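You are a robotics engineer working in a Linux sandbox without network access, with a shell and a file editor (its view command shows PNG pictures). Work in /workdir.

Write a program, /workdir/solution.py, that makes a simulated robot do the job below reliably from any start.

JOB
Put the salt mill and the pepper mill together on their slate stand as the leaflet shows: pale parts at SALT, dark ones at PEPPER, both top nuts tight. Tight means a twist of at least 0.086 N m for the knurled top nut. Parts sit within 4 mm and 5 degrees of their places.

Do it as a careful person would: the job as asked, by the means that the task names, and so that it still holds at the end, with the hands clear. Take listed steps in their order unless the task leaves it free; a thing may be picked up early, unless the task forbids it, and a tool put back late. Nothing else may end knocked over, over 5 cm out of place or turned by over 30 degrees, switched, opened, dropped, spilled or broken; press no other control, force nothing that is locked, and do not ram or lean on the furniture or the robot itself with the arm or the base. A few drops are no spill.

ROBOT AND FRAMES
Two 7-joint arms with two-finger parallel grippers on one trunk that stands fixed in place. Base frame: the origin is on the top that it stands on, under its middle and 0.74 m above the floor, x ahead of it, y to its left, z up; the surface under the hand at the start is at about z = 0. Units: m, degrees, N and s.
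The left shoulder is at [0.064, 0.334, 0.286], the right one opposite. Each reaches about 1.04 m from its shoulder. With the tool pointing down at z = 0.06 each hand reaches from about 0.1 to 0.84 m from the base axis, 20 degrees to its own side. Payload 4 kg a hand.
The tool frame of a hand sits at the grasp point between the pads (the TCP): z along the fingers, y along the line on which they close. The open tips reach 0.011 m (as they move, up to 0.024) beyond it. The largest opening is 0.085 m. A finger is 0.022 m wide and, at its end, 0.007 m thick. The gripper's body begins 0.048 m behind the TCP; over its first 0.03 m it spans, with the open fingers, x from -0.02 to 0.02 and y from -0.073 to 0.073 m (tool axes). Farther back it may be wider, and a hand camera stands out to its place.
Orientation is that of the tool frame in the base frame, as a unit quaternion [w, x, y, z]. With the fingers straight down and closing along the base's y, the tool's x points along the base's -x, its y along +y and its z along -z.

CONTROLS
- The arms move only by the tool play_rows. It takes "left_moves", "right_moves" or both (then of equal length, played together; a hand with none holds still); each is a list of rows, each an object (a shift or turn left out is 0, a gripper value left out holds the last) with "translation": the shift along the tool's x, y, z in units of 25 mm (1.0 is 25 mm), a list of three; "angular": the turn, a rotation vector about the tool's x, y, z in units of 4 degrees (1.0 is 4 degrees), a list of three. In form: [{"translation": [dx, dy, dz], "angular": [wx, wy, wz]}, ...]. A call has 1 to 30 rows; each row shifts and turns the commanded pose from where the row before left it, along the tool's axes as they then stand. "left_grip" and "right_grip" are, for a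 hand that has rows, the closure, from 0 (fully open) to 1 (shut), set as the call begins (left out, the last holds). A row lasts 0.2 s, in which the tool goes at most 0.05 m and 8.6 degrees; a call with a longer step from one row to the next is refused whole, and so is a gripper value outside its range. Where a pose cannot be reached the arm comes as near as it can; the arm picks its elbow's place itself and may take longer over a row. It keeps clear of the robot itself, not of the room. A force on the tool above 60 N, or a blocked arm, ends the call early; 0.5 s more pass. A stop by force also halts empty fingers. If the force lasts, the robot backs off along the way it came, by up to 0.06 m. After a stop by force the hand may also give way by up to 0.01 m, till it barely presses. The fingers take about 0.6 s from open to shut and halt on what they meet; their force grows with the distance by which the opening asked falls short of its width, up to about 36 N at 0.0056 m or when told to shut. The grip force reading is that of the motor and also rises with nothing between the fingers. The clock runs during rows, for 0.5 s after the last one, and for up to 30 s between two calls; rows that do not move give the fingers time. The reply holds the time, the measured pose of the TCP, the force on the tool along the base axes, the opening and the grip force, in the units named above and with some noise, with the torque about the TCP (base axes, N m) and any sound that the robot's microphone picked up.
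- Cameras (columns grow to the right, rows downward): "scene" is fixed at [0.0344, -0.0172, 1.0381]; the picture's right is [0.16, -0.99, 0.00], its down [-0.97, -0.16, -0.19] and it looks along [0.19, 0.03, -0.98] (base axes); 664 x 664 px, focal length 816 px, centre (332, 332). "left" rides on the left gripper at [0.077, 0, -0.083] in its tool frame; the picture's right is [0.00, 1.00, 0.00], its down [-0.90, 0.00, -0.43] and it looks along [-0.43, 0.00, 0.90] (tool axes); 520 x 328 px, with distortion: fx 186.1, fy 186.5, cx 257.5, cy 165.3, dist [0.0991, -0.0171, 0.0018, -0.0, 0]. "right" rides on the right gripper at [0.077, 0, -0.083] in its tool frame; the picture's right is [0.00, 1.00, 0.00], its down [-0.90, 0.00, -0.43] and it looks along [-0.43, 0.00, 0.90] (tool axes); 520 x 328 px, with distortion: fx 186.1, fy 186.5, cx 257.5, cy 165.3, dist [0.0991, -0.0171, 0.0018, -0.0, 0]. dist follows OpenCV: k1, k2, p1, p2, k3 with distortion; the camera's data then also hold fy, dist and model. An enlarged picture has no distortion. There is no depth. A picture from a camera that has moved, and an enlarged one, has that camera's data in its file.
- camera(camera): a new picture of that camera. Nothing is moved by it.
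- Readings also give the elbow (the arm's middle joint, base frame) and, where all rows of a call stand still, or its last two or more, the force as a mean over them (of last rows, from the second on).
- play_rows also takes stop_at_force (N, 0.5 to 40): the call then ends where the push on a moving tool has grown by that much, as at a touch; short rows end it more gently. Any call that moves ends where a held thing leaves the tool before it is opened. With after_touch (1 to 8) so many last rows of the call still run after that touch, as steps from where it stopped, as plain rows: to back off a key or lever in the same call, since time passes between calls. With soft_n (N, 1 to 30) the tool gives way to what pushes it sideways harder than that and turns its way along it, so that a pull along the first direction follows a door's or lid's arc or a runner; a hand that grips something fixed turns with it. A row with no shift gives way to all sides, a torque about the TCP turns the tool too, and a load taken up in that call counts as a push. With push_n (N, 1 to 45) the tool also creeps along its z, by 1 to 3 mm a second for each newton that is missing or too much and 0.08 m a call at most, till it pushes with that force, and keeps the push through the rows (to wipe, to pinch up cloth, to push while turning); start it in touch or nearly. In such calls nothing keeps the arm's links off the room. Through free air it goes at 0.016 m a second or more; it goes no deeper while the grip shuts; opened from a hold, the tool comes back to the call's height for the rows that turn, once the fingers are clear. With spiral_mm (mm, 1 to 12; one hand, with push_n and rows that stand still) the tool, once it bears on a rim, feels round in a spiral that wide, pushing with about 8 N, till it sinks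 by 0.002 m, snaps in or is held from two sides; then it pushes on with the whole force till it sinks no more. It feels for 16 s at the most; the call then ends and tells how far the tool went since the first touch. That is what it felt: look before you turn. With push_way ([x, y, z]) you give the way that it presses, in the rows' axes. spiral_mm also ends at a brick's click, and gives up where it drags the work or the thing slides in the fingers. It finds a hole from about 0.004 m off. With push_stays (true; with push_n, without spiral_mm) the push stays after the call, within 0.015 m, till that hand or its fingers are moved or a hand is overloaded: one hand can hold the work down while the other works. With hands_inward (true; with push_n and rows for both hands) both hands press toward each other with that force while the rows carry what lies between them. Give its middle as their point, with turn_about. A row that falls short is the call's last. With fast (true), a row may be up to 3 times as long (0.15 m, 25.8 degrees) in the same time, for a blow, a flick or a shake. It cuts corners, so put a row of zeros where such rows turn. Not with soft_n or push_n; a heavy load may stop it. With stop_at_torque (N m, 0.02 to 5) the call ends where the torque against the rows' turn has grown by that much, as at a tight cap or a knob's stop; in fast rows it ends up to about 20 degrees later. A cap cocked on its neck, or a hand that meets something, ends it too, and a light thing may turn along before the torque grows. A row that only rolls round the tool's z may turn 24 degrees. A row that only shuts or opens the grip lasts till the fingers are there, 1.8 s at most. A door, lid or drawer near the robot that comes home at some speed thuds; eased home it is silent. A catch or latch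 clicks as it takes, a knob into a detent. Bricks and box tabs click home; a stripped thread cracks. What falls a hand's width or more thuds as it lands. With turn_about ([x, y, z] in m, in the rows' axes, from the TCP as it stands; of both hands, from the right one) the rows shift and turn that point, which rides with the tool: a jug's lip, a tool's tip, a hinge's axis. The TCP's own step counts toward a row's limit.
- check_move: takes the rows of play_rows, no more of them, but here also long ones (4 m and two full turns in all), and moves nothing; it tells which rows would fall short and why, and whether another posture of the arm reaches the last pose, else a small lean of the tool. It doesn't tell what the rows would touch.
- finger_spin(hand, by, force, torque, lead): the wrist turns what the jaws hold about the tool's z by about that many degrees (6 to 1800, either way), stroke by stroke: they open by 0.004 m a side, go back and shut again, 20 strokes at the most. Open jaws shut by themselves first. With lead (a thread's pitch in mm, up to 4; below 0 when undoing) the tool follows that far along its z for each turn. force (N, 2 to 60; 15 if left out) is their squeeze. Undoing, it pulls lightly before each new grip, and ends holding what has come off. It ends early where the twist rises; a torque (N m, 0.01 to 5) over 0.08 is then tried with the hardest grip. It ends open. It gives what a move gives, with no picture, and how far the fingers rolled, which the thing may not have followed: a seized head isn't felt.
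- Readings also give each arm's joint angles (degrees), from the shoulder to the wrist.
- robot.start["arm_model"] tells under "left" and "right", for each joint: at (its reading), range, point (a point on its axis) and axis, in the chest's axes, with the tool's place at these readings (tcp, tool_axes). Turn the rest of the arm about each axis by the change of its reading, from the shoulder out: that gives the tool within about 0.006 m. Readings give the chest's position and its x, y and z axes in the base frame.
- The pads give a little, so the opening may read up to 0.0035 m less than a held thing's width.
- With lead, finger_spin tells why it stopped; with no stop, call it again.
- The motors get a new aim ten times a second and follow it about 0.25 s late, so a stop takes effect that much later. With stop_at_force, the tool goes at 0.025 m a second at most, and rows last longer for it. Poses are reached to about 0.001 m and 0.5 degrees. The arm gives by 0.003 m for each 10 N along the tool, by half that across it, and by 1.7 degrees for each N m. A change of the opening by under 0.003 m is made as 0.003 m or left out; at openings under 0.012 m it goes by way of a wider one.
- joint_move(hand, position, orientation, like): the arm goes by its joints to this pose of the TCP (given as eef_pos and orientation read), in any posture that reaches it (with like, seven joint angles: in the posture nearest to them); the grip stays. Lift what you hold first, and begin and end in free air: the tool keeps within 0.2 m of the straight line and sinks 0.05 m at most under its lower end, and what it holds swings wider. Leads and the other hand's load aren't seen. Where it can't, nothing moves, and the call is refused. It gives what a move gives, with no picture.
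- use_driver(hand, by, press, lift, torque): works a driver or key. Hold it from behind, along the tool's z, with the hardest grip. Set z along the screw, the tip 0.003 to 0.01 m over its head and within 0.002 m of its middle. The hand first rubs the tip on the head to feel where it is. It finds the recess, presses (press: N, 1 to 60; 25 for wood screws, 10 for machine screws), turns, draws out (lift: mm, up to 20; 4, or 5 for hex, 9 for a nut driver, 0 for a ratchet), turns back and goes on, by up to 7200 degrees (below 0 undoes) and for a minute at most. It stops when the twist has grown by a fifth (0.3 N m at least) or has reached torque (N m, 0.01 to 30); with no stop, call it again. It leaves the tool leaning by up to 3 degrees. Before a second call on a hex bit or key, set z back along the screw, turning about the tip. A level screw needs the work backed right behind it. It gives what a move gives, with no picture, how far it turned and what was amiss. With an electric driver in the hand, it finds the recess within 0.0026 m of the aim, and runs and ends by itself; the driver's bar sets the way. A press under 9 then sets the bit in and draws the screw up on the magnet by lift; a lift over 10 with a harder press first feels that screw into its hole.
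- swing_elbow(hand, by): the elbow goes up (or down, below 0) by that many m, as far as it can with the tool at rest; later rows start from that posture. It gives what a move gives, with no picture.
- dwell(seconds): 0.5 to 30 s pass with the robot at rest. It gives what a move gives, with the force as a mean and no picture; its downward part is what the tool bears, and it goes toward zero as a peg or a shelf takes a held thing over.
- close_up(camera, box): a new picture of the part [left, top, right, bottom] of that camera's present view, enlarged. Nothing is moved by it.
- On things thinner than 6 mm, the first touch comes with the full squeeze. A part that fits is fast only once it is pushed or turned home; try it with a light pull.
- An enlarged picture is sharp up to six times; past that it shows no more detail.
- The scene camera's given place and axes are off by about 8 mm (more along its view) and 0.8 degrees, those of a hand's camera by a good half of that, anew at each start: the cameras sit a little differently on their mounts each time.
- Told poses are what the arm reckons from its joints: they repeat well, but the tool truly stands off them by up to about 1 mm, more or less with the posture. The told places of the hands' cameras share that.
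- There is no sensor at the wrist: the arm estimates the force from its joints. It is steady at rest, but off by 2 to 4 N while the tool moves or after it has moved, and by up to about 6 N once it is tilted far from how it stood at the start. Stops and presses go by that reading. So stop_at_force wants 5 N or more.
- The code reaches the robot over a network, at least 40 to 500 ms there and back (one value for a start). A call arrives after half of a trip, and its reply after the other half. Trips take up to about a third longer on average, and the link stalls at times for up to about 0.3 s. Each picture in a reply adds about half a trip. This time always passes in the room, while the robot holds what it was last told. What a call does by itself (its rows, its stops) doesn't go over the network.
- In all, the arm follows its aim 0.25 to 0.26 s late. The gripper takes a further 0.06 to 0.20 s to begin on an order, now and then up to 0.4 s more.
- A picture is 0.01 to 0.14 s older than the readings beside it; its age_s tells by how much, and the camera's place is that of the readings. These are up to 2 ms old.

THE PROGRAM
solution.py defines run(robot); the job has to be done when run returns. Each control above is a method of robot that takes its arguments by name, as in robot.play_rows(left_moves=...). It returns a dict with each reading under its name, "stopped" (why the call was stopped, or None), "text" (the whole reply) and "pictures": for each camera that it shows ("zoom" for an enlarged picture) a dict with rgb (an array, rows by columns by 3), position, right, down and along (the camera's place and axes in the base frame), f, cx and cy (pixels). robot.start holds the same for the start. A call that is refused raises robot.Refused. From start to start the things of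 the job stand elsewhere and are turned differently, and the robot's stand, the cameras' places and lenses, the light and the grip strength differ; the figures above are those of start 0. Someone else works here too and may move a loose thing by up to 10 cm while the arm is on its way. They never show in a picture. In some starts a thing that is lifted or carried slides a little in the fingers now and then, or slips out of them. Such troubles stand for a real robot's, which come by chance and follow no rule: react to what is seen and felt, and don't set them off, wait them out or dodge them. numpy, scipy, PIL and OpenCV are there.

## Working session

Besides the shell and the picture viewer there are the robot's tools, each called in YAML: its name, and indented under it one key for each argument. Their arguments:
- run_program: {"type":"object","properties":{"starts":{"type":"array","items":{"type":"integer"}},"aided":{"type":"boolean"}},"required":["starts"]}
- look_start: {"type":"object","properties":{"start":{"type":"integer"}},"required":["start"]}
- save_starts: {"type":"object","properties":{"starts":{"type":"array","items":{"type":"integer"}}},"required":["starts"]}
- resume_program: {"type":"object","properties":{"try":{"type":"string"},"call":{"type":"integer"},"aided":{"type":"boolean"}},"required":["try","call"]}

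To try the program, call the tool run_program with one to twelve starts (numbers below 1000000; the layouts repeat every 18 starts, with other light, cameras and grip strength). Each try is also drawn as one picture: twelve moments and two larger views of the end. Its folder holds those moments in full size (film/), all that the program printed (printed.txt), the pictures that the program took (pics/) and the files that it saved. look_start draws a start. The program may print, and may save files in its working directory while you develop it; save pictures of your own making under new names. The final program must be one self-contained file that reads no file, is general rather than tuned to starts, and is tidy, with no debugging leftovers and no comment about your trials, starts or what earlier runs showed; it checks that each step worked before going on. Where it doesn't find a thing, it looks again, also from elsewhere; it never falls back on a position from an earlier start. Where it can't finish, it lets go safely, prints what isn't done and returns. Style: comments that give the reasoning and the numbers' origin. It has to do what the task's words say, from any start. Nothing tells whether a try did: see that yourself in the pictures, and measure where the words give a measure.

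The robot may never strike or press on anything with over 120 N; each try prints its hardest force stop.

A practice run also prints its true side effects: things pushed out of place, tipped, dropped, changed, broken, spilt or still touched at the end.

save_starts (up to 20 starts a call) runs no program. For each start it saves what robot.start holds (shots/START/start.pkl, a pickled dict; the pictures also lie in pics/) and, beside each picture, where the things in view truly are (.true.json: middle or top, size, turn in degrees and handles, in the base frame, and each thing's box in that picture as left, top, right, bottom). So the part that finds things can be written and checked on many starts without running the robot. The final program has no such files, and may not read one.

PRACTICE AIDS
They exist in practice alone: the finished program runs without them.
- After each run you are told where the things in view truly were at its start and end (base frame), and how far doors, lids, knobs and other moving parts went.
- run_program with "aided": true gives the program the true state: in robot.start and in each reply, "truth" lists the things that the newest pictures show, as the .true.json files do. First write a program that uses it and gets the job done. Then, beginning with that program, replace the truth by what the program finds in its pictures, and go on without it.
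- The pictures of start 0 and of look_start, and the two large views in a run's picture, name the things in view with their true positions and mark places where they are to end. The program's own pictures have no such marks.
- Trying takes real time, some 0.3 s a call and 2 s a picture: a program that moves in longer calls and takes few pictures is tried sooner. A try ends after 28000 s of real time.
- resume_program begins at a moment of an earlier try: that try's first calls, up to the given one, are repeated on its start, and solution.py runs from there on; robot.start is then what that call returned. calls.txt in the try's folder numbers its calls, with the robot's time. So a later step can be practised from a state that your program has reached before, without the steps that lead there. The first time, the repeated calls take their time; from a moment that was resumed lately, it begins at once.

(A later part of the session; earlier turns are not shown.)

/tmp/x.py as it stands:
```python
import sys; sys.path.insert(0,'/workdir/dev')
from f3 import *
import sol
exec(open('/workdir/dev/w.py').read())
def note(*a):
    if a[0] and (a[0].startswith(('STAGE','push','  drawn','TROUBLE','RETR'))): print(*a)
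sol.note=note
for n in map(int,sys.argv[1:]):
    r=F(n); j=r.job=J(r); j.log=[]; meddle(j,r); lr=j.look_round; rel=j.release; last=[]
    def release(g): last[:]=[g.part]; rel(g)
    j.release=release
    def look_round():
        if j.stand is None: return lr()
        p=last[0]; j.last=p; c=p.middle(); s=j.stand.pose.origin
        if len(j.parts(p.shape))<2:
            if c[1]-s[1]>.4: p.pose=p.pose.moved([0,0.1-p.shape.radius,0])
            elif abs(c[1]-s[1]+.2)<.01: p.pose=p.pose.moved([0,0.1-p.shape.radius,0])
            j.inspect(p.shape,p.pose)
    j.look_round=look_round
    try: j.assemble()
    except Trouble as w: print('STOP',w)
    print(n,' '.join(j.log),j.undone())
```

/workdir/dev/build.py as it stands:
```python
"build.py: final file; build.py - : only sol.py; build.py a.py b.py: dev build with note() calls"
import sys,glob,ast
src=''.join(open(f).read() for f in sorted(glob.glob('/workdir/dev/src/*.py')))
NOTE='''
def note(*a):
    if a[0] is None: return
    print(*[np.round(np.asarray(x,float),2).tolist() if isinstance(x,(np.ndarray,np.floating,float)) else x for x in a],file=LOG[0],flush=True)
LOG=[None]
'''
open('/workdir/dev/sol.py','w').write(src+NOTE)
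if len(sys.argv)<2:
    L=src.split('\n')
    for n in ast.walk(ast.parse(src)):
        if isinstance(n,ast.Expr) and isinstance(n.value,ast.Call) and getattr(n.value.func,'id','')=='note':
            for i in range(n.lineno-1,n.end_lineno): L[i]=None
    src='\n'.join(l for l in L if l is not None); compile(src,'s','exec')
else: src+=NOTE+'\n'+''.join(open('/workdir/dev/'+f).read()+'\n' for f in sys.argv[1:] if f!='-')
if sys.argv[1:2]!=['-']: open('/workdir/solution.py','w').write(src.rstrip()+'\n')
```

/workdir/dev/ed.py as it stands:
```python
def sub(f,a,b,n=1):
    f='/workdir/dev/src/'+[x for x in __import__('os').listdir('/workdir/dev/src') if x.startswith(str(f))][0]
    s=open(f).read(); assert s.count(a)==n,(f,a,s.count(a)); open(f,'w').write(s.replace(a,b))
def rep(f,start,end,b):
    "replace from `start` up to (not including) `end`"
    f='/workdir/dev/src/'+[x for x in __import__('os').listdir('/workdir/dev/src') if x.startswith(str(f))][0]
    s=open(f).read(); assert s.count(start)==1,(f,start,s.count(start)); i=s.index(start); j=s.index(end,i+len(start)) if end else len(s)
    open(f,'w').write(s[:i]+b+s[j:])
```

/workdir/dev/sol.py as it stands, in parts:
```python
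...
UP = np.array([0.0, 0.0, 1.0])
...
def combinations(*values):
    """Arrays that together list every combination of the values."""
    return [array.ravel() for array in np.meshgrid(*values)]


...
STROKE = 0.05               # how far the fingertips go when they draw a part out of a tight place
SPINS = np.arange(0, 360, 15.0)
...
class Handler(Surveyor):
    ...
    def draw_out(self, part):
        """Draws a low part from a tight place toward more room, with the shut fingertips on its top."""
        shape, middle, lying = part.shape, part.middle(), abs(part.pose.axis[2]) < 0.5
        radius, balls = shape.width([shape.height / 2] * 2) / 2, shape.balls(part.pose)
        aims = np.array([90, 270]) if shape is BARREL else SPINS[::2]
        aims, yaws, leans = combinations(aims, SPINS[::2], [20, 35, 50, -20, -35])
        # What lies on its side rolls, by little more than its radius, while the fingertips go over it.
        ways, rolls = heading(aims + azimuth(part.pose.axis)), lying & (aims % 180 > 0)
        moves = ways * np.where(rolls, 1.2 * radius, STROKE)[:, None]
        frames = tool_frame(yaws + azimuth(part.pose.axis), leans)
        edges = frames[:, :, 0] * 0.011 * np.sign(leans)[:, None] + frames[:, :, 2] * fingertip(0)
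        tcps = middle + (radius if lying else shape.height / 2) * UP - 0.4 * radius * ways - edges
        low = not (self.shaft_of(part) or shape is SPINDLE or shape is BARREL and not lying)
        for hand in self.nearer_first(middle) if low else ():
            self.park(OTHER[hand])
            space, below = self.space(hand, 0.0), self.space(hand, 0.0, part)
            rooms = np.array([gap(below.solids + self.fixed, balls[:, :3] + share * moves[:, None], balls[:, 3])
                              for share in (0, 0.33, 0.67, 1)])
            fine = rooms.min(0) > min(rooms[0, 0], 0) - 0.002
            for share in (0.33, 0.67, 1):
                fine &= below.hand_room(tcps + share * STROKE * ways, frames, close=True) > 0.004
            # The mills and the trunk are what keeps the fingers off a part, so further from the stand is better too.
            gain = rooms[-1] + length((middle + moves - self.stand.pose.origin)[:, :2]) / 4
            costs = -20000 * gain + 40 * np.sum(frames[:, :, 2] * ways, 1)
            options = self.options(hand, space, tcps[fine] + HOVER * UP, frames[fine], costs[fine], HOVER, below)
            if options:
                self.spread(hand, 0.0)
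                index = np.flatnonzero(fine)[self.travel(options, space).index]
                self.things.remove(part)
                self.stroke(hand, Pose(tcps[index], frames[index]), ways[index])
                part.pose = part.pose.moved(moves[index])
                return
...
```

```bash
cd /workdir/dev; python3 - <<'EOF'
import sys; sys.path.insert(0,'/workdir/dev')
from ed import *
sub(85,'aims, yaws, leans = combinations(aims, SPINS[::2], [20, 35, 50, -20, -35])','aims, yaws, leans, backs = combinations(aims, SPINS[::2], [20, 35, 50, 65, -20, -35], [0.4, 0])')
sub(85,'''        tcps = middle + (radius if lying else shape.height / 2) * UP - 0.4 * radius * ways - edges
''','''        tcps = middle + (radius if lying else shape.height / 2) * UP - radius * backs[:, None] * ways - edges
''')
sub(85,'''        moves = ways * np.where(rolls, 1.2 * radius, STROKE)[:, None]
''','''        moves = ways * np.where(rolls, (0.8 + backs) * radius, STROKE)[:, None]
''')
sub(85,'''        # What lies on its side rolls, by little more than its radius, while the fingertips go over it.
''','''        # What lies on its side rolls by about its radius while the fingertips go over it; more if they start `back`.
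''')
sub(85,'''costs = -20000 * gain + 40 * np.sum(frames[:, :, 2] * ways, 1)''','''costs = -20000 * gain + np.abs(leans) - 40 * backs''')
EOF
python3 build.py w.py k.py; (python3 /tmp/x.py 6 9 > /tmp/a.txt 2>&1 &); python3 /tmp/x.py 2 15 2>&1 | grep -v -e '^salt' -e '^pepper' | uniq | cut -c1-250 | tail -30; sleep 20; grep -v -e '^salt' -e '^pepper' /tmp/a.txt | uniq | cut -c1-250 | tail -30
```

```text
FAKE miss [2.35238085e-10] [-51.  50. -31. 150. -78.   8.  16.]
FAKE miss [1.6378378e-09] [-52.  51. -32. 150. -80.   7.  17.]
FAKE miss [3.73350362e-08] [-53.  52. -35. 150. -83.   5.  19.]
FAKE miss [7.31474593e-05] [-55.  53. -39. 150. -89.   1.  24.]
FAKE miss [2.68660355e-08] [-52.  52. -35. 150. -95.   5.  31.]
FAKE miss [8.7285002e-10] [-50.  51. -33. 150. -97.   7.  33.]
FAKE miss [1.33595707e-10] [-49.  51. -31. 151. -99.   8.  34.]
FAKE miss [3.4569983e-11] [ -47.   50.  -30.  151. -101.    9.   36.]
FAKE miss [1.21854794e-11] [ -46.   50.  -29.  151. -102.   10.   37.]
FAKE miss [5.23595829e-12] [ -45.   50.  -28.  151. -103.   11.   38.]
FAKE miss [2.58159706e-12] [ -44.   50.  -27.  151. -105.   12.   39.]
FAKE miss [1.40836848e-12] [ -43.   49.  -26.  151. -106.   13.   40.]
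FAKE miss [8.30156868e-13] [ -42.   49.  -26.  152. -107.   14.   40.]
pushed 97.00000000000003 90.00000000000001
FAKE miss [5.00208645e-11] [ -44.   50.  -28.  151. -104.   12.   38.]
FAKE miss [4.22235523e-10] [ -47.   50.  -30.  151. -101.    9.   36.]
FAKE miss [2.37488768e-08] [-51.  51. -34. 150. -96.   6.  31.]
FAKE miss [1.72975504e-06] [-59.  56. -45. 150. -96.  -4.  30.]
FAKE miss [2.22807421e-09] [ -63.   59.  -49.  149. -100.   -9.   34.]
FAKE miss [5.44135237e-11] [ -66.   60.  -52.  149. -103.  -13.   38.]
FAKE miss [6.3589028e-12] [ -68.   62.  -54.  148. -106.  -15.   41.]
FAKE miss [1.37317471e-12] [ -70.   63.  -56.  148. -108.  -17.   44.]
FAKE miss [4.12826804e-13] [ -72.   63.  -57.  147. -110.  -19.   46.]
FAKE miss [1.53239163e-13] [ -73.   64.  -58.  146. -112.  -21.   48.]
FAKE miss [6.51097302e-14] [ -75.   65.  -59.  146. -113.  -23.   51.]
FAKE miss [3.09872819e-14] [ -77.   66.  -60.  145. -115.  -25.   52.]
STAGED top nut 90 [ 248. -290.    0.] [0. 1. 0.] 703.7519535500732
  drawn right [-1.8369702e-16 -1.0000000e+00  0.0000000e+00] [-0.28678822  0.49673176 -0.81915204] [ 0.  0. -9.] [0. 0. 0.] None
  drawn right [-1.8369702e-16 -1.0000000e+00  0.0000000e+00] [-0.49673176  0.28678822 -0.81915204] [ 0.  0. -9.] [0. 0. 0.] None
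15 sp:l0 sp:l0 gr:r-25 gr:r-25 xx:draw xx:draw ba:l-45 ba:r-10 dr:l0 dr:r-10 he:r0 he:l-40 to:l-30>0 to:l0 xx:draw xx:draw xx:draw to:r-45>0 to:r0 []
  drawn left [-1.8369702e-16 -1.0000000e+00  0.0000000e+00] [-0.38302222  0.66341395 -0.64278761] [ 0.  0. -9.] [0. 0. 0.] None
  drawn left [-1.8369702e-16 -1.0000000e+00  0.0000000e+00] [-0.28678822  0.49673176 -0.81915204] [ 0.  0. -9.] [0. 0. 0.] None
STAGE failed barrel there is no free way
TROUBLE 435.4452191864123 no barrel was found
  drawn right [-1.8369702e-16 -1.0000000e+00  0.0000000e+00] [-0.28678822  0.49673176 -0.81915204] [ 0.  0. -9.] [0. 0. 0.] None
pushed 97.00000000000003 90.00000000000001
STAGED top nut 90 [452.59113749 498.           0.        ] [0. 1. 0.] 697.1572319879228
TROUBLE 715.3309017006038 the top nut cannot be reached
STAGE failed top nut no staging grasp
TROUBLE 743.7963432741662 the top nut cannot be reached
STOP the top nut could not be fitted
6 sp:l0 sp:l0 gr:l35 gr:l-25 xx:draw xx:draw ba:l-45 xx:draw ba:r-45 dr:l0 dr:r-10 he:r-10 he:l0 xx:draw xx:draw to:r0 xx:draw xx:draw xx:draw xx:draw xx:draw xx:draw xx:draw xx:draw ['top nut of the pepper mill']
pushed 88.50000000000003 81.5
STAGED grinding ring 0 [397.87922285 448.           0.        ] [0. 1. 0.] 200.12019599370123
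pushed 78.40000000000002 71.4
STAGED barrel 90 [386.8622956 448.          0.       ] [0. 1. 0.] 326.3241191680093
  drawn left [-1.8369702e-16 -1.0000000e+00  0.0000000e+00] [ 1.40720081e-16  7.66044443e-01 -6.42787610e-01] [ 0.  0. -9.] [0. 0. 0.] None
  drawn left [-1.8369702e-16 -1.0000000e+00  0.0000000e+00] [-0.28678822  0.49673176 -0.81915204] [ 0.  0. -9.] [0. 0. 0.] None
STAGED head 0 [ 188. -490.    0.] None 594.4669390215754
STAGE failed top nut there is no free way
STAGE failed top nut no top nut was found
Traceback (most recent call last):
  File "/tmp/x.py", line 20, in <module>
    try: j.assemble()
         ~~~~~~~~~~^^
  File "/workdir/dev/sol.py", line 2127, in assemble
    self.fit_part(shape, mill)
    ~~~~~~~~~~~~~^^^^^^^^^^^^^
  File "<string>", line 44, in staged
AttributeError: 'J' object has no attribute 'over_table'
```

```bash
cd /workdir/dev; ls; wc -l src/*.py; cat build.py; cat w.py; cat k.py
```

```text
__pycache__
aid.py
b1.py
b2.py
b3.py
base.py
bench.pkl
bench_s.pkl
build.py
c1.py
c2.py
cal.pkl
d0.py
d1.py
d2.py
d3.py
d4.py
d5.py
d6.py
d7.py
e1.py
e2.py
e3.py
e4.py
e5.py
e6.py
e7.py
ed.py
f1.py
f2.py
f3.py
fake.py
k.py
m.py
mont.py
o1.py
o2.py
ov.py
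p1.py
pr.sh
r.cfg
r.py
sh.py
sol.py
src
t1.py
t2.py
t3.py
t4.py
t5.py
t6.py
t7.py
t8.py
t9.py
w.py
   146 src/10_geom.py
    96 src/20_arm.py
   173 src/30_space.py
    80 src/40_body.py
   155 src/50_shapes.py
   296 src/60_vision.py
   115 src/65_scan.py
   208 src/70_mover.py
   313 src/80_survey.py
   314 src/85_grasp.py
   254 src/90_job.py
  2150 total
"build.py: final file; build.py - : only sol.py; build.py a.py b.py: dev build with note() calls"
import sys,glob,ast
src=''.join(open(f).read() for f in sorted(glob.glob('/workdir/dev/src/*.py')))
NOTE='''
def note(*a):
    if a[0] is None: return
    print(*[np.round(np.asarray(x,float),2).tolist() if isinstance(x,(np.ndarray,np.floating,float)) else x for x in a],file=LOG[0],flush=True)
LOG=[None]
'''
open('/workdir/dev/sol.py','w').write(src+NOTE)
if len(sys.argv)<2:
    L=src.split('\n')
    for n in ast.walk(ast.parse(src)):
        if isinstance(n,ast.Expr) and isinstance(n.value,ast.Call) and getattr(n.value.func,'id','')=='note':
            for i in range(n.lineno-1,n.end_lineno): L[i]=None
    src='\n'.join(l for l in L if l is not None); compile(src,'s','exec')
else: src+=NOTE+'\n'+''.join(open('/workdir/dev/'+f).read()+'\n' for f in sys.argv[1:] if f!='-')
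if sys.argv[1:2]!=['-']: open('/workdir/solution.py','w').write(src.rstrip()+'\n')
def meddle(job,robot):
    "practice only: lay parts down gently in far or tight places, then let the normal program find and fit them"
    rng=np.random.default_rng(int(abs(robot.start['left_eef_pos'][0]*1e4+robot.start['right_eef_pos'][1]*1e6)))
    fit_part=job.fit_part; Y=np.array([0,1.,0]); X=np.array([1.,0,0])
    def plan(shape,mill):
        s=job.stand.pose.origin; wall=s[1]+0.588; r=shape.radius
        if shape is BARREL and mill=='salt': return 90,np.array([rng.uniform(.2,.4),wall-0.1,0]),Y,0.1-r
        if shape is BARREL and rng.random()<.6: return 90,s-0.2*Y,Y,0.1-r
        if shape is RING and mill=='salt' and rng.random()<.5: return 0,np.array([rng.uniform(.2,.5),wall-0.1,0]),Y,0.1-r
        if shape is HEAD and mill=='pepper' and rng.random()<.5: return 0,s+[-0.06,-0.45,0],None,0
        if shape is NUT and mill=='salt': return 90*(rng.random()<.5),np.array([rng.uniform(.2,.5),wall-0.1,0]),Y,0.1-r
        if shape is NUT: return (90,s-0.2*Y,Y,0.1-r) if rng.random()<.5 else (0,s+[-0.03,-0.4,0],None,0)
    def stage(part,rest,spot,way,dist):
        def over_table(g):
            yaws=SPINS[::2] if rest==0 else azimuth(way)+np.array([90,270])
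            tools=holding([part.shape.resting(rest,y).spun(180*(g.slant>0)).moved(spot) for y in yaws],g.hold)
            pads=min(tools[0].place([x,0,fingertip(g.width)])[2] for x in(-.011,.011))
            return [t.raised(HOVER+max(0,.002-pads)) for t in tools],HOVER
        job.over_table=over_table; drop=job.hover_for(part)
        def find():
            for hand in job.nearer_first(spot):
                for g in job.grasps(hand,part,rest,*MANNERS[0]):
                    t,f=stacked(g.tools())
                    if job.options(hand,job.space(hand,g.opening,later=True),t+drop*UP,f,0.,drop):
                        goals,down=over_table(g); l,e=job.spaces(g,later=True)
                        if job.options(hand,l,*stacked(goals),0.,down,e): return g
            raise NoWay('no staging grasp')
        g=find(); job.pick(g); job.set_down(g); h=g.hand
        if way is not None:
            job.grip(h,0); F=tool_frame(azimuth(-way),35); r=part.shape.radius
            tcp=spot-(r+0.025)*way+(0.022 if part.shape is BARREL else 0.003)*UP-F@[0.011,0,fingertip(0)]; sp=job.space(h,0.)
            job.travel(job.options(h,sp,tcp+0.07*UP,F[None],0.,0.07),sp)
            job.line(h,Pose(tcp,F),0.006,stop_at_force=8); job.line(h,Pose(tcp+(dist+0.007)*way,F),0.002,stop_at_force=6)
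            note('pushed',(job.pose(h).origin-tcp)@way*1e3,dist*1e3)
            job.line(h,job.aim[h].moved(-0.06*way),0.005); job.line(h,job.aim[h].moved(-0.06*way+0.12*UP),0.02)
        note('STAGED',part.shape.name,rest,spot*1e3,way,job.now['clock']); job.park(h)
    def staged(shape,mill):
        p=plan(shape,mill)
        if p:
            walls,sides=job.walls.copy(),job.sides; y=job.stand.pose.origin[1]
            job.walls=np.maximum(walls,[0,y+0.588,0.65]); job.sides=(y-0.52,y+0.6); job.fence()
            try: stage(job.choose(shape,mill,0),*p); look=True
            except Trouble as why: note('STAGE failed',shape.name,why); look=job.grasp is not None or not isinstance(why,NoWay)
            del job.over_table; job.walls,job.sides=walls,sides; job.fence()
            if look: job.look_round()
        fit_part(shape,mill)
    job.fit_part=staged
import pickle,time,zlib,resource
np.set_printoptions(precision=2,suppress=True,linewidth=200)
def run(robot):
    LOG[0]=open('notes.txt','w'); job=Assembler(robot); shots=open('shots.pkl','wb'); look=job.look
    def look2(hand,target,radius):
        import sys
        got=[]; r0=job.robot
        class R:
            def __getattr__(_,k): return getattr(r0,k)
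            def close_up(_,**k): got.append(r0.close_up(**k)); return got[0]
        job.robot=R()
        try: v=look(hand,target,radius)
        finally: job.robot=r0
        f=sys._getframe(1); f=f.f_back if f.f_code.co_name.startswith(('<','shots')) else f
        g=job.grasp; P=lambda p:(p.origin,p.frame)
        pickle.dump(dict(tag=f.f_code.co_name,hand=hand,pic=got[0]['pictures']['zoom'],now={k:x for k,x in job.now.items() if k not in('pictures','arm_model','truth')},told=P(v.told),screen=zlib.compress(v.screen.astype('float16').tobytes()),clock=job.now['clock'],target=target,err=job.errors[hand],
            things=[(t.shape.name,P(t.pose),t.mill,t.shade) for t in job.things],grasp=g and (g.part.shape.name,g.hand,P(g.hold)),stands={h:P(p) for h,p in job.stands.items()},sides=job.sides),shots); shots.flush()
        return v
    job.look=look2
    if 'meddle' in globals(): meddle(job,robot)
    try:
        try: job.assemble()
        except Trouble as why: print(f"Stopped: {why}.")
        job.finish(); print('undone',job.undone(),'clock',job.now['clock'],'cpu',time.process_time(),'rss',resource.getrusage(0).ru_maxrss//1000)
    finally: shots.close()
```

```bash
cd /workdir/dev; cat src/90_job.py
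```

```text
# ---------------------------------------------------------------- the job

PITCH = 1.0                 # mm a turn
TORQUE = 0.2                # well over the 0.086 N m asked for, since the twist is only read to about 0.1 N m


class Assembler(Handler):
    """Puts the parts on the stand, one after the other."""

    def square_foot(self, grasp):
        """Learns how the spindle's square foot is turned in the hand; the other hand looks at it from the side."""
        viewer, part, scores = OTHER[grasp.hand], grasp.part, []
        # In front of the trunk and above the other spindle, neither arm has to reach across the other.
        shown = Pose([0.31, 0.06 * np.sign(self.arms[grasp.hand].shoulder[1]), TIP + 0.02])
        self.bring(grasp, holding([shown.spun(spin) for spin in SPINS], grasp.hold))
        yaws, leans, distances = combinations(np.arange(0, 360, 10.0), [70, 60, 50], [0.17, 0.21])
        costs = 4 * (70 - leans) + 800 * distances
        with contextlib.suppress(NoWay):
            # A clear view scores 0.5 to 0.75, so it takes two that agree to reach 1.
            while len(scores) < 4 and np.sum(scores, 0).max() < 1:
                yaw = yaws[self.face(viewer, part.pose.at(0.008), distances, yaws, leans, costs).index]
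                costs = costs + 8 * np.maximum(0, 25 - np.abs(wrap(yaws - yaw, 90)))
                view = self.look(viewer, part.pose.at(0.015), 0.025)
                pose = fit([view], SPINDLE, part.pose, anywhere(0.006))[0]
                scores.append(foot_scores(view, pose))
                note("  foot", yaw, (pose.origin - part.pose.origin) * 1e3, scores[-1].argmax(), scores[-1].max())
        self.park(viewer)
        if not scores:
            raise Trouble("the spindle's foot could not be seen")
        grasp.hold = grasp.hold.spun(np.argmax(np.sum(scores, 0)))

    def check_hold(self, grasp):
        """Looks how the part lies in the fingers now, since it may have slid on the way."""
        shape, tool = grasp.part.shape, self.pose(grasp.hand)
        pose, across = tool.carrying(grasp.hold), tool.frame[:, 1]
        views = self.shots(grasp.hand, shape, pose)
        pivot, ahead = pose.local(tool.origin)[2], np.cross(across, pose.axis)
        # One view can hardly tell a slide along the axis from one toward the camera, so it takes clear signs of one.
        firm = fit(views, shape, pose, shifts(0.003 * ahead, 0.001 * across) + twists(3 * across, ahead), pivot)
        slid = fit(views, shape, pose, shifts(0.008 * ahead, 0.001 * across, 0.01 * pose.axis)
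                   + twists(15 * across, 2 * ahead), pivot, 8000)
        seen, match, _ = slid if slid[1] > firm[1] + 0.06 else firm
        note("  held", *[x for p, m, _ in (firm, slid) for x in (tool.frame.T @ (p.origin - pose.origin) * 1e3,
             np.degrees(turn_between(pose.frame, p.frame)) @ tool.frame[:, :2], m)])
        if match < MATCH - 0.05:
            raise Trouble(f"the {shape.name} lies askew in the fingers")
        grasp.hold, grasp.part.pose = tool.seeing(seen), seen

    def sight(self, grasp, mill):
        """Where the part must enter and where it is to sit, seen from the same place as the part itself."""
        hand, shape = grasp.hand, grasp.part.shape
        seat = self.seat(hand, shape, mill)
        if shape is SPINDLE:
            views = [self.look(hand, seat.origin, 0.045).behind(grasp.part.solids())]
            stand, match, _ = fit(views, STAND, self.stands[hand], on_table(0.003))
            note("  socket", (stand.origin - self.stands[hand].origin) * 1e3, match)
            if match < MATCH - 0.1:
                raise Trouble("the socket is not where it was")
            seat = seat.moved(stand.origin - self.stands[hand].origin)
        if shape in (SPINDLE, RING, BARREL):
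            return seat.origin, seat
        # The spindle has some play in its socket, which leaves its tip up to 2 mm off the middle.
        spindle = self.seat(hand, SPINDLE, mill)
        stack = {part.shape: part for part in self.parts() if part.mill == mill}
        views = self.screened([self.look(hand, spindle.at(SPINDLE.height - 0.008), 0.016)], stack[SPINDLE])
        seen, match, _ = fit(views, SPINDLE, spindle, tipped(spindle, 1.2))
        lean = (seen.at(SPINDLE.height) - spindle.at(SPINDLE.height)) * (match > MATCH)
        barrel = self.stand.pose.local(stack[BARREL].pose.at(BARREL.height)) - self.sockets[mill]
        note("  tip", lean * 1e3, match, barrel * 1e3)
        # The plate is centred by the barrel's bore, head and nut by the shaft.
        entry = seat.origin + lean
        return entry, Pose(seat.place(barrel * [1, 1, 0]) if shape is PLATE else entry, seat.frame)

    def lower(self, grasp, entry, seat, reach):
        """Lowers the part until it bears; returns whether it is on its seat, or so near that it will drop onto it.

        Where it meets a rim, it is offered again `reach` to six sides, first along the line of sight.
        """
        hand, shape = grasp.hand, grasp.part.shape
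        sides = azimuth(self.pose(hand).frame[:, 1]) + np.array([90, 270, 150, 330, 210, 30])

        def tools(heights, offset=0.0):
            # Once it is on the shaft, the part goes over from the tip's place to the middle of its seat.
            shares = np.interp(seat.origin[2] + np.array(heights), [TIP - 0.04, TIP - 0.012], [0, 1])
            return holding([seat.moved(share * (entry - seat.origin) * [1, 1, 0] + offset + height * UP)
                            for share, height in zip(shares, heights)], grasp.hold)

        height = (SOCKET_RIM if shape is SPINDLE else TIP) + 0.006 - seat.origin[2]
        for tool in tools([ABOVE[shape] - seat.origin[2], height]):
            self.insist(self.line(hand, tool, 0.01))
        for offset in (np.zeros(3), *reach * heading(sides)):
            # The arm stops 0.25 s late, so it creeps where the part enters and where it lands.
            heights = [height]
            while heights[-1] > -0.002:
                heights.append(heights[-1] - (0.003 if 0.012 < heights[-1] < height - 0.018 else 0.0013))
            way = tools(heights, offset)
            self.glide(hand, way[:1], rest=1)
            stop = self.glide(hand, way[1:], stop_at_force=7)
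            self.check_grip(grasp)
            left = self.pose(hand).carrying(grasp.hold).origin[2] - seat.origin[2]
            note("  down", offset[:2] * 1e3, left * 1e3, self.force(hand), bool(stop))
            if left < 0.002:
                return True
            height = left + 0.003
            self.glide(hand, tools([height], offset))
        # Still a little high at every offset: it has slid in the fingers, or these are what bears.
        return left < 0.0045 and shape is not NUT and not self.glide(hand, tools([left]), rest=1)

    def put_on(self, grasp, mill):
        shape = grasp.part.shape
        for reach in (0.0012, 0.0022, 0.003):       # the holes forgive a millimetre or more
            spins = SPINS
            if shape is SPINDLE:
                self.square_foot(grasp)
                spins = SPINS[::6]
            spin = spins[self.bring(grasp, *self.over_seat(grasp, mill, spins))]
            self.check_hold(grasp)
            entry, seat = self.sight(grasp, mill)
            if self.lower(grasp, entry, seat.spun(spin).raised(THREAD * (shape is NUT)), reach):
                return
            self.rise(grasp.hand)
        raise Trouble(f"the {shape.name} does not go onto its seat")

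    def tighten(self, grasp):
        """Runs the nut down its thread. Returns whether the twist rose, and at once rose again on a further turn."""
        hand, tool = grasp.hand, self.pose(grasp.hand)
        nut = tool.carrying(grasp.hold)
        centre = nut.at(nut.local(tool.origin)[2])
        # The fingertips stay 2.5 mm above the head.
        lowest = self.stands[hand].origin[2] + NUT.seat + 0.0025 + fingertip(grasp.width)
        grasp.opening, felt = grasp.width + 0.016, False
        with contextlib.suppress(Trouble):
            for _ in range(7):
                stop = self.call(hand, "finger_spin", hand=hand, by=900, force=15, torque=TORQUE, lead=PITCH)
                tool = self.pose(hand)
                note("  spin", stop, self.now.get("fingers rolled"), (tool.origin - centre) * 1e3, (tool.origin[2] - lowest) * 1e3)
                if stop and "twist" not in stop:
                    break
                if stop and felt and abs(self.now["fingers rolled"]) < 120:
                    return True
                felt = bool(stop)
                # The tool wanders by a millimetre or two in the strokes, so it is set over the nut again.
                self.line(hand, Pose([*centre[:2], max(tool.origin[2], lowest)], tool_frame(azimuth(tool.frame[:, 0]))))
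        return False

    def install(self, grasp, mill):
        """Takes the part to its seat. Returns False for a nut that has not come tight."""
        part = grasp.part
        if self.threaded(part):
            self.close_on(grasp)
        else:
            self.pick(grasp)
            self.put_on(grasp, mill)
        tight = part.shape is not NUT or self.tighten(grasp)
        self.release(grasp)
        if part.shape is NUT:
            part.pose = self.seat(None, NUT, mill)
        return tight

    def is_home(self, part, mill):
        # Somewhat inside the 4 mm and 5 degrees asked for, as they are only measured to about 1 mm and 1 degree.
        off = part.pose.origin - self.seat(None, part.shape, mill).origin
        note("  home?", off * 1e3, angle_between(part.pose.axis, UP))
        return length(off) < 0.0033 and angle_between(part.pose.axis, UP) < (8 if part.shape is NUT else 4.2)

    def choose(self, shape, mill, attempt):
        """The loose part that is to go into this mill."""
        parts = self.loose(shape)
        if shape in SHADED:
            # Pale parts are at least 1.6 times as bright as the table, dark ones darker than it.
            parts.sort(key=lambda part: part.shade, reverse=mill == "salt")
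            if len(self.parts(shape)) < 2:
                parts = [part for part in parts if (part.shade > 0.15) == (mill == "salt")]
            parts = parts[:1]
        if not parts:
            raise Trouble(f"no {shape.name} was found")
        # One that is already on this mill's shaft comes first, then the one that lies on this mill's side.
        side = self.stand.pose.frame @ self.sockets[mill]
        parts.sort(key=lambda part: (self.shaft_of(part) != mill, -part.middle() @ side))
        return parts[0 if self.shaft_of(parts[0]) == mill else attempt // 2 % len(parts)]

    def fit_part(self, shape, mill):
        """Goes on until a part of that shape is seen to sit in the mill, looking round again after any trouble."""
        tight, troubles, failed = shape is not NUT, 0, []
        for _ in range(16):
            grasp = None
            try:
                part = self.choose(shape, mill, troubles)
                if tight and self.shaft_of(part) == mill and self.is_home(part, mill):
                    part.mill = mill
                    note("DONE", shape.name, mill, self.now["clock"])
                    return
                grasp = self.plan(part, mill, failed)
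                if grasp is None:
                    self.draw_out(part)
                elif grasp.rest is None:
                    tight = self.install(grasp, mill)
                else:
                    self.pick(grasp)
                    self.set_down(grasp)
                if not self.inspect(shape, part.pose):
                    raise Trouble(f"the {shape.name} is not where it was put")
            except Trouble as why:
                print(f"{mill} mill, {shape.name}: {why}; looking again")
                note("TROUBLE", self.now["clock"], why)
                troubles += 1
                if grasp and isinstance(why, NoWay):
                    failed.append(grasp)
                if troubles == 8:
                    break
                self.look_round()
        raise Trouble(f"the {shape.name} could not be fitted")

    def look_round(self):
        for tries_left in (2, 1, 0):
            try:
                self.let_go()
                return self.survey()
            except Trouble:
                note("survey failed", __import__("sys").exc_info()[1])
                if not tries_left:
                    raise

    def assemble(self):
        for hand in HANDS:
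            self.line(hand, self.aim[hand].raised(max(0, 0.37 - self.aim[hand].origin[2])), 0.03)
        self.fence()
        self.look_round()
        for shape in PARTS:
            for mill in MILLS:
                self.fit_part(shape, mill)

    def undone(self):
        return [f"{shape.name} of the {mill} mill" for shape in PARTS for mill in MILLS
                if all(part.mill != mill for part in self.parts(shape))]

    def finish(self):
        for step in (self.let_go, lambda: self.park("left"), lambda: self.park("right")):
            with contextlib.suppress(Trouble):
                step()


def run(robot):
    job = Assembler(robot)
    try:
        job.assemble()
    except Trouble as why:
        print(f"Stopped: {why}.")
    job.finish()
    undone = job.undone()
    if undone:
        print("Not done: " + ", ".join(undone) + ".")
    else:
        print("Both mills are put together, with their top nuts tight.")
```

```bash
cd /workdir/dev; cat src/80_survey.py
```

```text
# ---------------------------------------------------------------- finding the things

# Share of a contour that must have an edge under it. A thing that is there gives 0.55 to 0.95, clutter up to 0.45.
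MATCH = 0.5
# Views of the stand as (yaw, lean, distance, sideways slope). From four sides and two distances, a shift of the camera
# on its mount can be told from a turn.
HIGH_LOOKS = [(180, 0, 0.33, 0.6), (90, -10, 0.33, -0.6), (0, -30, 0.33, 0.6), (-90, 10, 0.34, -0.6)]
NEAR_LOOKS = [(-135, 20, 0.22, 0), (135, 25, 0.22, 0), (45, -25, 0.2, 0), (-45, 0, 0.2, 0)]
# Where the left hand looks to cover its half of the table; the right hand's half is the mirror image.
TILES = [(0.43, 0.3), (0.62, 0.3), (0.62, 0.52), (0.43, 0.52), (0.24, 0.52), (0.05, 0.52), (0.05, 0.3), (0.24, 0.3),
         (0.05, 0.1), (0.24, 0.1), (0.43, 0.1)]
LAID_OUT, STRAYED = 0.345, 0.65     # how far from the stand the parts lie at first, and how far they may roll
OUTWARD = np.array([[1, 0, 0], [0, 1, 0], [0, -1, 0]])


def box(low, high):
    low, high = np.array(low, float), np.array(high, float)
    return Solid((low + high) / 2, (high - low) / 2)


def spun(yaws):
    return [Pose(np.zeros(3)).spun(yaw) for yaw in yaws]


class Surveyor(Mover):
    """Finds the stand, the leaflet and the parts, and learns how the cameras sit on the hands."""

    def __init__(self, robot):
        super().__init__(robot)
        self.stand = self.block = self.leaflet = self.sides = None
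        self.stands = {}            # the stand's pose as each arm reckons it; they differ by about a millimetre
        self.sockets = {}           # for each mill, its socket in the stand's frame
        self.rounds, self.first_views = 0, []
        self.walls = np.array([0.66, 0.46, 0.51])       # how far ahead, to the left and to the right there is no wall
        self.fixed = TRUNK[:1] + column(self.arms["left"]) + column(self.arms["right"])

    def parts(self, shape=None):
        return [thing for thing in self.things if thing.shape in (PARTS if shape is None else [shape])]

    def loose(self, shape=None):
        return [part for part in self.parts(shape) if part.mill is None]

    def seat(self, hand, shape, mill):
        stand = self.stands[hand] if hand else self.stand.pose
        return Pose(stand.place(self.sockets[mill] + shape.seat * UP), stand.frame)

    def shaft_of(self, part):
        """The mill on whose socket or shaft the part sits, at whatever height; else None."""
        for mill in MILLS:
            off = part.pose.origin - self.seat(None, part.shape, mill).origin
            if part.pose.axis[2] > 0.8 and length(off[:2]) < 0.014 and off[2] > -0.006:
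                return mill
        return None

    def screened(self, views, but=None):
        solids = [solid for part in self.parts() if part is not but for solid in part.solids()]
        return [view.behind(solids) for view in views]

    def fence(self, unknown=False):
        """Keeps the arms out of all space that is not known to be free."""
        (right, left), walls = self.sides or (-0.3, 0.3), self.walls
        # Beside the parts there may be low things of other jobs.
        self.bounds = [box((-1, left, -1), (2, 2, 0.04)), box((-1, -2, -1), (2, right, 0.04))]
        self.bounds += [Solid((wall + 2) * way, (2, 2, 2)) for wall, way in zip(walls, OUTWARD)]
        if unknown:
            self.bounds.append(box((-1, -2, -1), (2, 2, 0.16)))         # no loose part is taller
        if self.leaflet is None:
            self.bounds.append(box((0.45, -2, -1), (2, 2, 0.3)))
        else:
            # A slab behind its leaning face, 5 cm too wide on either side; more leaflets may stand in line with it.
            face = self.leaflet.pose.carrying(Pose(np.zeros(3), turn([0, np.radians(20), 0])))
            self.bounds += [Solid(face.place([0.05, 0, 0.142]), (0.05, 0.26, 0.142), face.frame),
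                            box((face.origin[0] - 0.02, -2, -1), (2, right - 0.04, 0.3))]

    def overview(self):
        """Views from above that cover the table, from other sides at each call."""
        views = {hand: [] for hand in HANDS}
        yaws, leans, distances = combinations(np.arange(0, 360, 30.0), [-12, 0, 15], [0.39, 0.45])
        for hand, side in zip(HANDS, (1, -1)):
            self.park(OTHER[hand])
            for x, y in TILES:
                target = np.array([x, side * y, 0.02])
                off = np.abs(wrap(yaws - azimuth(target) - 135 * self.rounds))
                costs = off / 1.5 + np.abs(leans + 5) + 600 * distances
                with contextlib.suppress(NoWay):
                    self.face(hand, target, distances, yaws, leans, costs)
                    views[hand].append(self.look(hand, target, 0.19 if self.rounds else 0.16))
        self.rounds += 1
        self.first_views = self.first_views or views["left"] + views["right"]
        return views

    def views_of(self, target, radius):
        """Close views of a place from three sides, by the hand that is at work or else by the nearer one."""
        yaws, leans, distances = combinations(np.arange(0, 360, 20.0), [-10, 8, 25], [0.2, 0.25, 0.32, 0.42])
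        views, far = [], {hand: length(self.arms[hand].shoulder - target) for hand in HANDS}
        for hand in sorted(HANDS, key=lambda hand: far[hand] + 0.2 * (hand in self.parked)):
            costs = 2.5 * (25 - leans) + 800 * distances
            with contextlib.suppress(NoWay):
                while len(views) < 3:
                    self.park(OTHER[hand])
                    yaw = yaws[self.face(hand, target, distances, yaws, leans, costs).index]
                    costs = costs + 4 * np.maximum(0, 75 - np.abs(wrap(yaws - yaw)))
                    views.append(self.look(hand, target, radius))
        return views

    def survey(self):
        """Looks the whole table over, and brings what is known of it up to date."""
        for hand in HANDS:
            self.park(hand)
        self.fence(unknown=True)
        try:
            tiles, looks = self.overview(), {hand: [] for hand in HANDS}
            views = tiles["left"] + tiles["right"]
            moved = not self.sockets or not self.still_there(views, self.stand)
            if moved:
                self.find_stand(views)
                for hand in HANDS[::-1]:
                    self.learn_camera(hand, HIGH_LOOKS, 0.02, looks[hand], tiles[hand])
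                    views += looks[hand]
                self.read_labels(looks["left"] + looks["right"])
            self.find_fixtures(views)
            self.find_standing_parts(views)
        finally:
            self.fence()
        # The hands go lower from here on, so the tall parts are sought first.
        for shape in (BARREL, SPINDLE):
            self.find_other_part(views, shape)
        for hand in HANDS if moved else ():
            self.learn_camera(hand, NEAR_LOOKS, 0.004, looks[hand], tiles[hand])
        for shape in (HEAD, RING, PLATE, NUT):
            self.find_other_part(views, shape)

    def still_there(self, views, thing, least=0.4):
        _, match, share = fit(self.screened(views, thing), thing.shape, thing.pose, on_table(0.003))
        note("still", thing.shape.name, match, share)
        return share < 0.3 or match > least

    def find_stand(self, views):
        spots, found = grid((0.1, -0.3), (0.5, 0.3), 0.005), []
        # One view at a time, since the cameras' errors, not yet known, set the views a centimetre apart.
        for view in views:
            for _, pose in scan([view], STAND, spots, 0.005, spun(range(0, 360, 4)), 1):
                pose, match, share = fit([view], STAND, pose, anywhere(0.01) + twists(4 * UP))
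                found.append((match * share, Pose(pose.origin * [1, 1, 0], pose.frame)))
        if not found or best_first(found)[0][0] < 0.4:
            raise Trouble("the stand was not found")
        if self.stand is None:
            self.stand = Thing(STAND, best_first(found)[0][1])
            self.things.append(self.stand)
        self.place_stand(best_first(found)[0][1])

    def place_stand(self, pose):
        for part in self.parts():
            if part.mill:
                part.pose = pose.carrying(self.stand.pose.seeing(part.pose))
        self.stand.pose = pose

    def learn_camera(self, hand, looks, doubt, views, others):
        """Adds the `looks` at the stand to `views`, calibrates the camera on these, and corrects the `others` too."""
        target = self.stand.pose.at(0.03)
        yaws, leans = np.meshgrid([0, 15, -15, 30, -30], [0, 12, -12, 25])
        self.park(OTHER[hand])
        for yaw, lean, distance, aside in looks:
            with contextlib.suppress(NoWay):
                self.face(hand, target, distance, yaw + yaws, lean + leans, 2 * np.abs(yaws) + 3 * np.abs(leans), aside)
                views.append(self.look(hand, target, 0.075))
        error, pose, count = calibrate(self.screened(views), self.stand.pose, self.errors[hand], doubt)
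        note("camera", hand, count, len(views), error[:3] * 1e3, np.degrees(error[3:]), pose.origin * 1e3)
        if count < 3:
            raise Trouble("too few views of the stand agree")
        self.errors[hand], self.stands[hand] = error, pose
        self.place_stand(Pose(pose.origin * [1, 1, 0], pose.frame))
        for view in views + others:
            view.camera = mounted(view.told, error)

    def read_labels(self, views):
        """SALT is printed on a pale label, PEPPER on a dark one."""
        patch = grid((-0.009, -0.026), (0.01, 0.027), 0.003)
        shades = [np.median(np.hstack([view.brightness(self.stand.pose.place(label + patch)) for view in views]))
                  for label in LABELS]
        note("labels", *shades)
        self.sockets = dict(zip(MILLS, SOCKETS[np.argsort(shades)[::-1]]))

    def find_fixtures(self, views):
        """The leaflet and the spindle block, which the hands must keep off."""
        def find(known, shape, low, high, yaws):
            if known is None or not self.still_there(views, known):
                for _, pose in scan(views, shape, grid(low, high, 0.005), 0.005, spun(yaws), 1):
                    pose, match, _ = fit(views, shape, pose, on_table(0.006) + twists(3 * UP))
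                    note(shape.name, pose.origin * 1e3, azimuth(pose.frame[:, 0]), match)
                    if match > MATCH:
                        return Thing(shape, pose)
            return known

        self.leaflet = find(self.leaflet, LEAFLET, (0.35, -0.3), (0.7, 0.3), np.arange(-24, 25, 1.5))
        self.block = find(self.block, BLOCK, (0.05, -0.35), (0.55, 0.35), range(0, 180, 5))
        self.things = [thing for thing in (self.stand, self.block) if thing] + self.parts()

    def spots(self, shape, reach, step):
        """Where a part of that shape could be, within `reach` to either side of the stand: heights of its support."""
        spots = grid((-0.08, self.stand.pose.origin[1] - reach), (0.76, self.stand.pose.origin[1] + reach), step)
        free = gap(self.fixed, spots[:, None], 0.0) > 0
        for slab in filter(None, (self.stand, self.block)):
            spots[(np.abs(slab.pose.local(spots)) < slab.shape.size)[:, :2].all(1), 2] = slab.shape.height
        if self.leaflet:
            behind, aside, _ = self.leaflet.pose.local(spots).T
            free &= (behind < 0) | (np.abs(aside) > LEAFLET.radius)
        for part in self.loose():
            free &= length((spots - part.middle())[:, :2]) > min(part.shape.radius, 0.02) + 0.004
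        shafts = []
        for mill, socket in self.sockets.items():
            foot = self.stand.pose.place(socket)
            free &= length((spots - foot)[:, :2]) > 0.02
            if sum(part.mill == mill for part in self.parts()) == PARTS.index(shape):
                highest = 0.04 if shape is SPINDLE else TIP
                shafts += [foot + height * UP for height in np.arange(shape.seat, highest, step)]
        return np.vstack([spots[free], *shafts])

    def add_part(self, views, shape, pose, room):
        """`room` is how far beyond the part there is taken to be no wall."""
        part = Thing(shape, levelled(shape, pose), shade(views, shape, pose))
        self.things.append(part)
        right, left = self.sides or self.stand.pose.origin[1] + np.array([-0.25, 0.25])
        self.sides = min(right, part.middle()[1] - 0.06), max(left, part.middle()[1] + 0.06)
        corners = np.vstack([solid.corners() for solid in part.solids()])
        self.walls = np.maximum(self.walls, (corners @ OUTWARD.T).max(0) + room)

    def find_standing_parts(self, views):
        """Forgets the parts that have gone from their places, and adds those that plainly stand on the table."""
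        first = not self.parts()
        for part in [part for part in self.loose() if not self.still_there(views, part)]:
            self.things.remove(part)
        # Large parts come first, since their rims and holes could pass for the small ones.
        for shape in (BARREL, HEAD, SPINDLE, RING, PLATE, NUT) if first else ():
            clear, spots = self.screened(views), self.spots(shape, LAID_OUT, 0.003)
            for _, pose in scan(clear, shape, spots[spots[:, 2] == 0], 0.003, spun([0]), 2):
                pose, match, _ = fit(clear, shape, pose, on_table(0.004))
                note("found", shape.name, pose.origin * 1e3, match)
                if match > MATCH:
                    self.add_part(clear, shape, pose, 0.07)         # it was laid out by a hand

    def find_other_part(self, views, shape):
        """A part that has been moved or has fallen may lie any way, so each likely place is looked at closely."""
        step, tried, looks = np.clip(shape.extent / 4, 0.004, 0.006), [], 0
        spots = self.spots(shape, STRAYED, step)
        # Clear cases come first. Far out there are many look-alikes, so that a second pass gets to other places.
        for near, least in ((True, MATCH), (False, MATCH), (False, MATCH), (True, 0.3), (False, 0.4)):
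            if len(self.parts(shape)) == 2 or looks == 5:
                return
            chosen = spots[(np.abs(spots - self.stand.pose.origin)[:, :2] < LAID_OUT).all(1) == near]
            likely = likely_poses(self.screened(views), shape, chosen, step, 3 if near else 6)
            for match, pose in self.possible(shape, likely):
                middle = pose.at(shape.height / 2)
                wanted = len(self.parts(shape)) < 2 and looks < 5 and match > least
                if wanted and all(length(middle - place) > 0.025 for place in tried):
                    note("likely", shape.name, middle * 1e3, angle_between(pose.axis, UP), match)
                    tried.append(middle)
                    spots = spots[length((spots - middle)[:, :2]) > 0.015]
                    if near or self.is_new(shape, middle, match):
                        looks += 1
                        self.inspect(shape, pose)

    def is_new(self, shape, middle, match):
        """Whether the first pictures show that place with nothing so like the part; else it is some other thing."""
        views = [view for view in self.first_views if view.shows(middle)]
        before = likely_poses(views, shape, self.spots_round(shape, middle), 0.003, 1) if views else [(1.0, None)]
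        note("  before", before and before[0][0], len(views))
        return all(old < match - 0.25 for old, _ in before)

    def spots_round(self, shape, middle):
        spots = self.spots(shape, STRAYED, 0.003)
        return spots[length((spots - middle)[:, :2]) < 0.018]

    def possible(self, shape, likely):
        """Leaves out the poses that reach into the robot, or that are only a second reading of a known part."""
        def free(pose):
            others = self.loose() if self.shaft_of(Thing(shape, pose)) else self.parts()
            solids = [solid for part in others for solid in part.solids()] + self.fixed
            # The solids are up to 4 mm larger than what they cover, and a part may lean on them.
            return (gap(solids, pose.at(shape.height / 2)[None, None], 0.006)[0] > 0
                    and gap(solids, shape.balls(pose)[None, :, :3], -0.004)[0] > 0)

        return [(match, pose) for match, pose in likely if free(pose)]

    def inspect(self, shape, pose):
        """Looks closely at where a part is thought to be; one that is there, in any pose, is added to the things."""
        middle, guess = pose.at(shape.height / 2), Thing(shape, pose)
        self.things.append(guess)
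        try:
            views = self.screened(self.views_of(middle, shape.extent + 0.02), guess)
        finally:
            self.things.remove(guess)
        likely = likely_poses(views, shape, self.spots_round(shape, middle), 0.003, 1)
        expected, match, share = fit(views, shape, pose, anywhere(0.004) + tipped(pose, 4), shape.height / 2)
        likely = best_first(self.possible(shape, likely + [(match * min(1, 2 * share) + 0.02, expected)]))
        note("inspect", shape.name, (expected.origin - pose.origin) * 1e3, match, share,
             [(round(angle_between(p.axis, UP)), round(float(m), 2)) for m, p in likely[:5]])
        # From so near a part gives 0.63 or more, and a mere look-alike must not be taken.
        found = bool(likely) and likely[0][0] > MATCH + 0.05
        if found:
            self.add_part(views, shape, likely[0][1], 0.006)        # it may have rolled up against a wall
            self.fence()
        return found


def levelled(shape, pose):
    """The same place in a frame whose y is level; a part that stands within 2 degrees of upright counts as upright."""
    axis = pose.axis if angle_between(pose.axis, UP) > 2 else UP
    if shape is RING and axis[2] < 0:           # it is the same either way up
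        axis = -axis
    return Pose(pose.at(shape.height / 2) - shape.height / 2 * axis, frame_about(axis))
```

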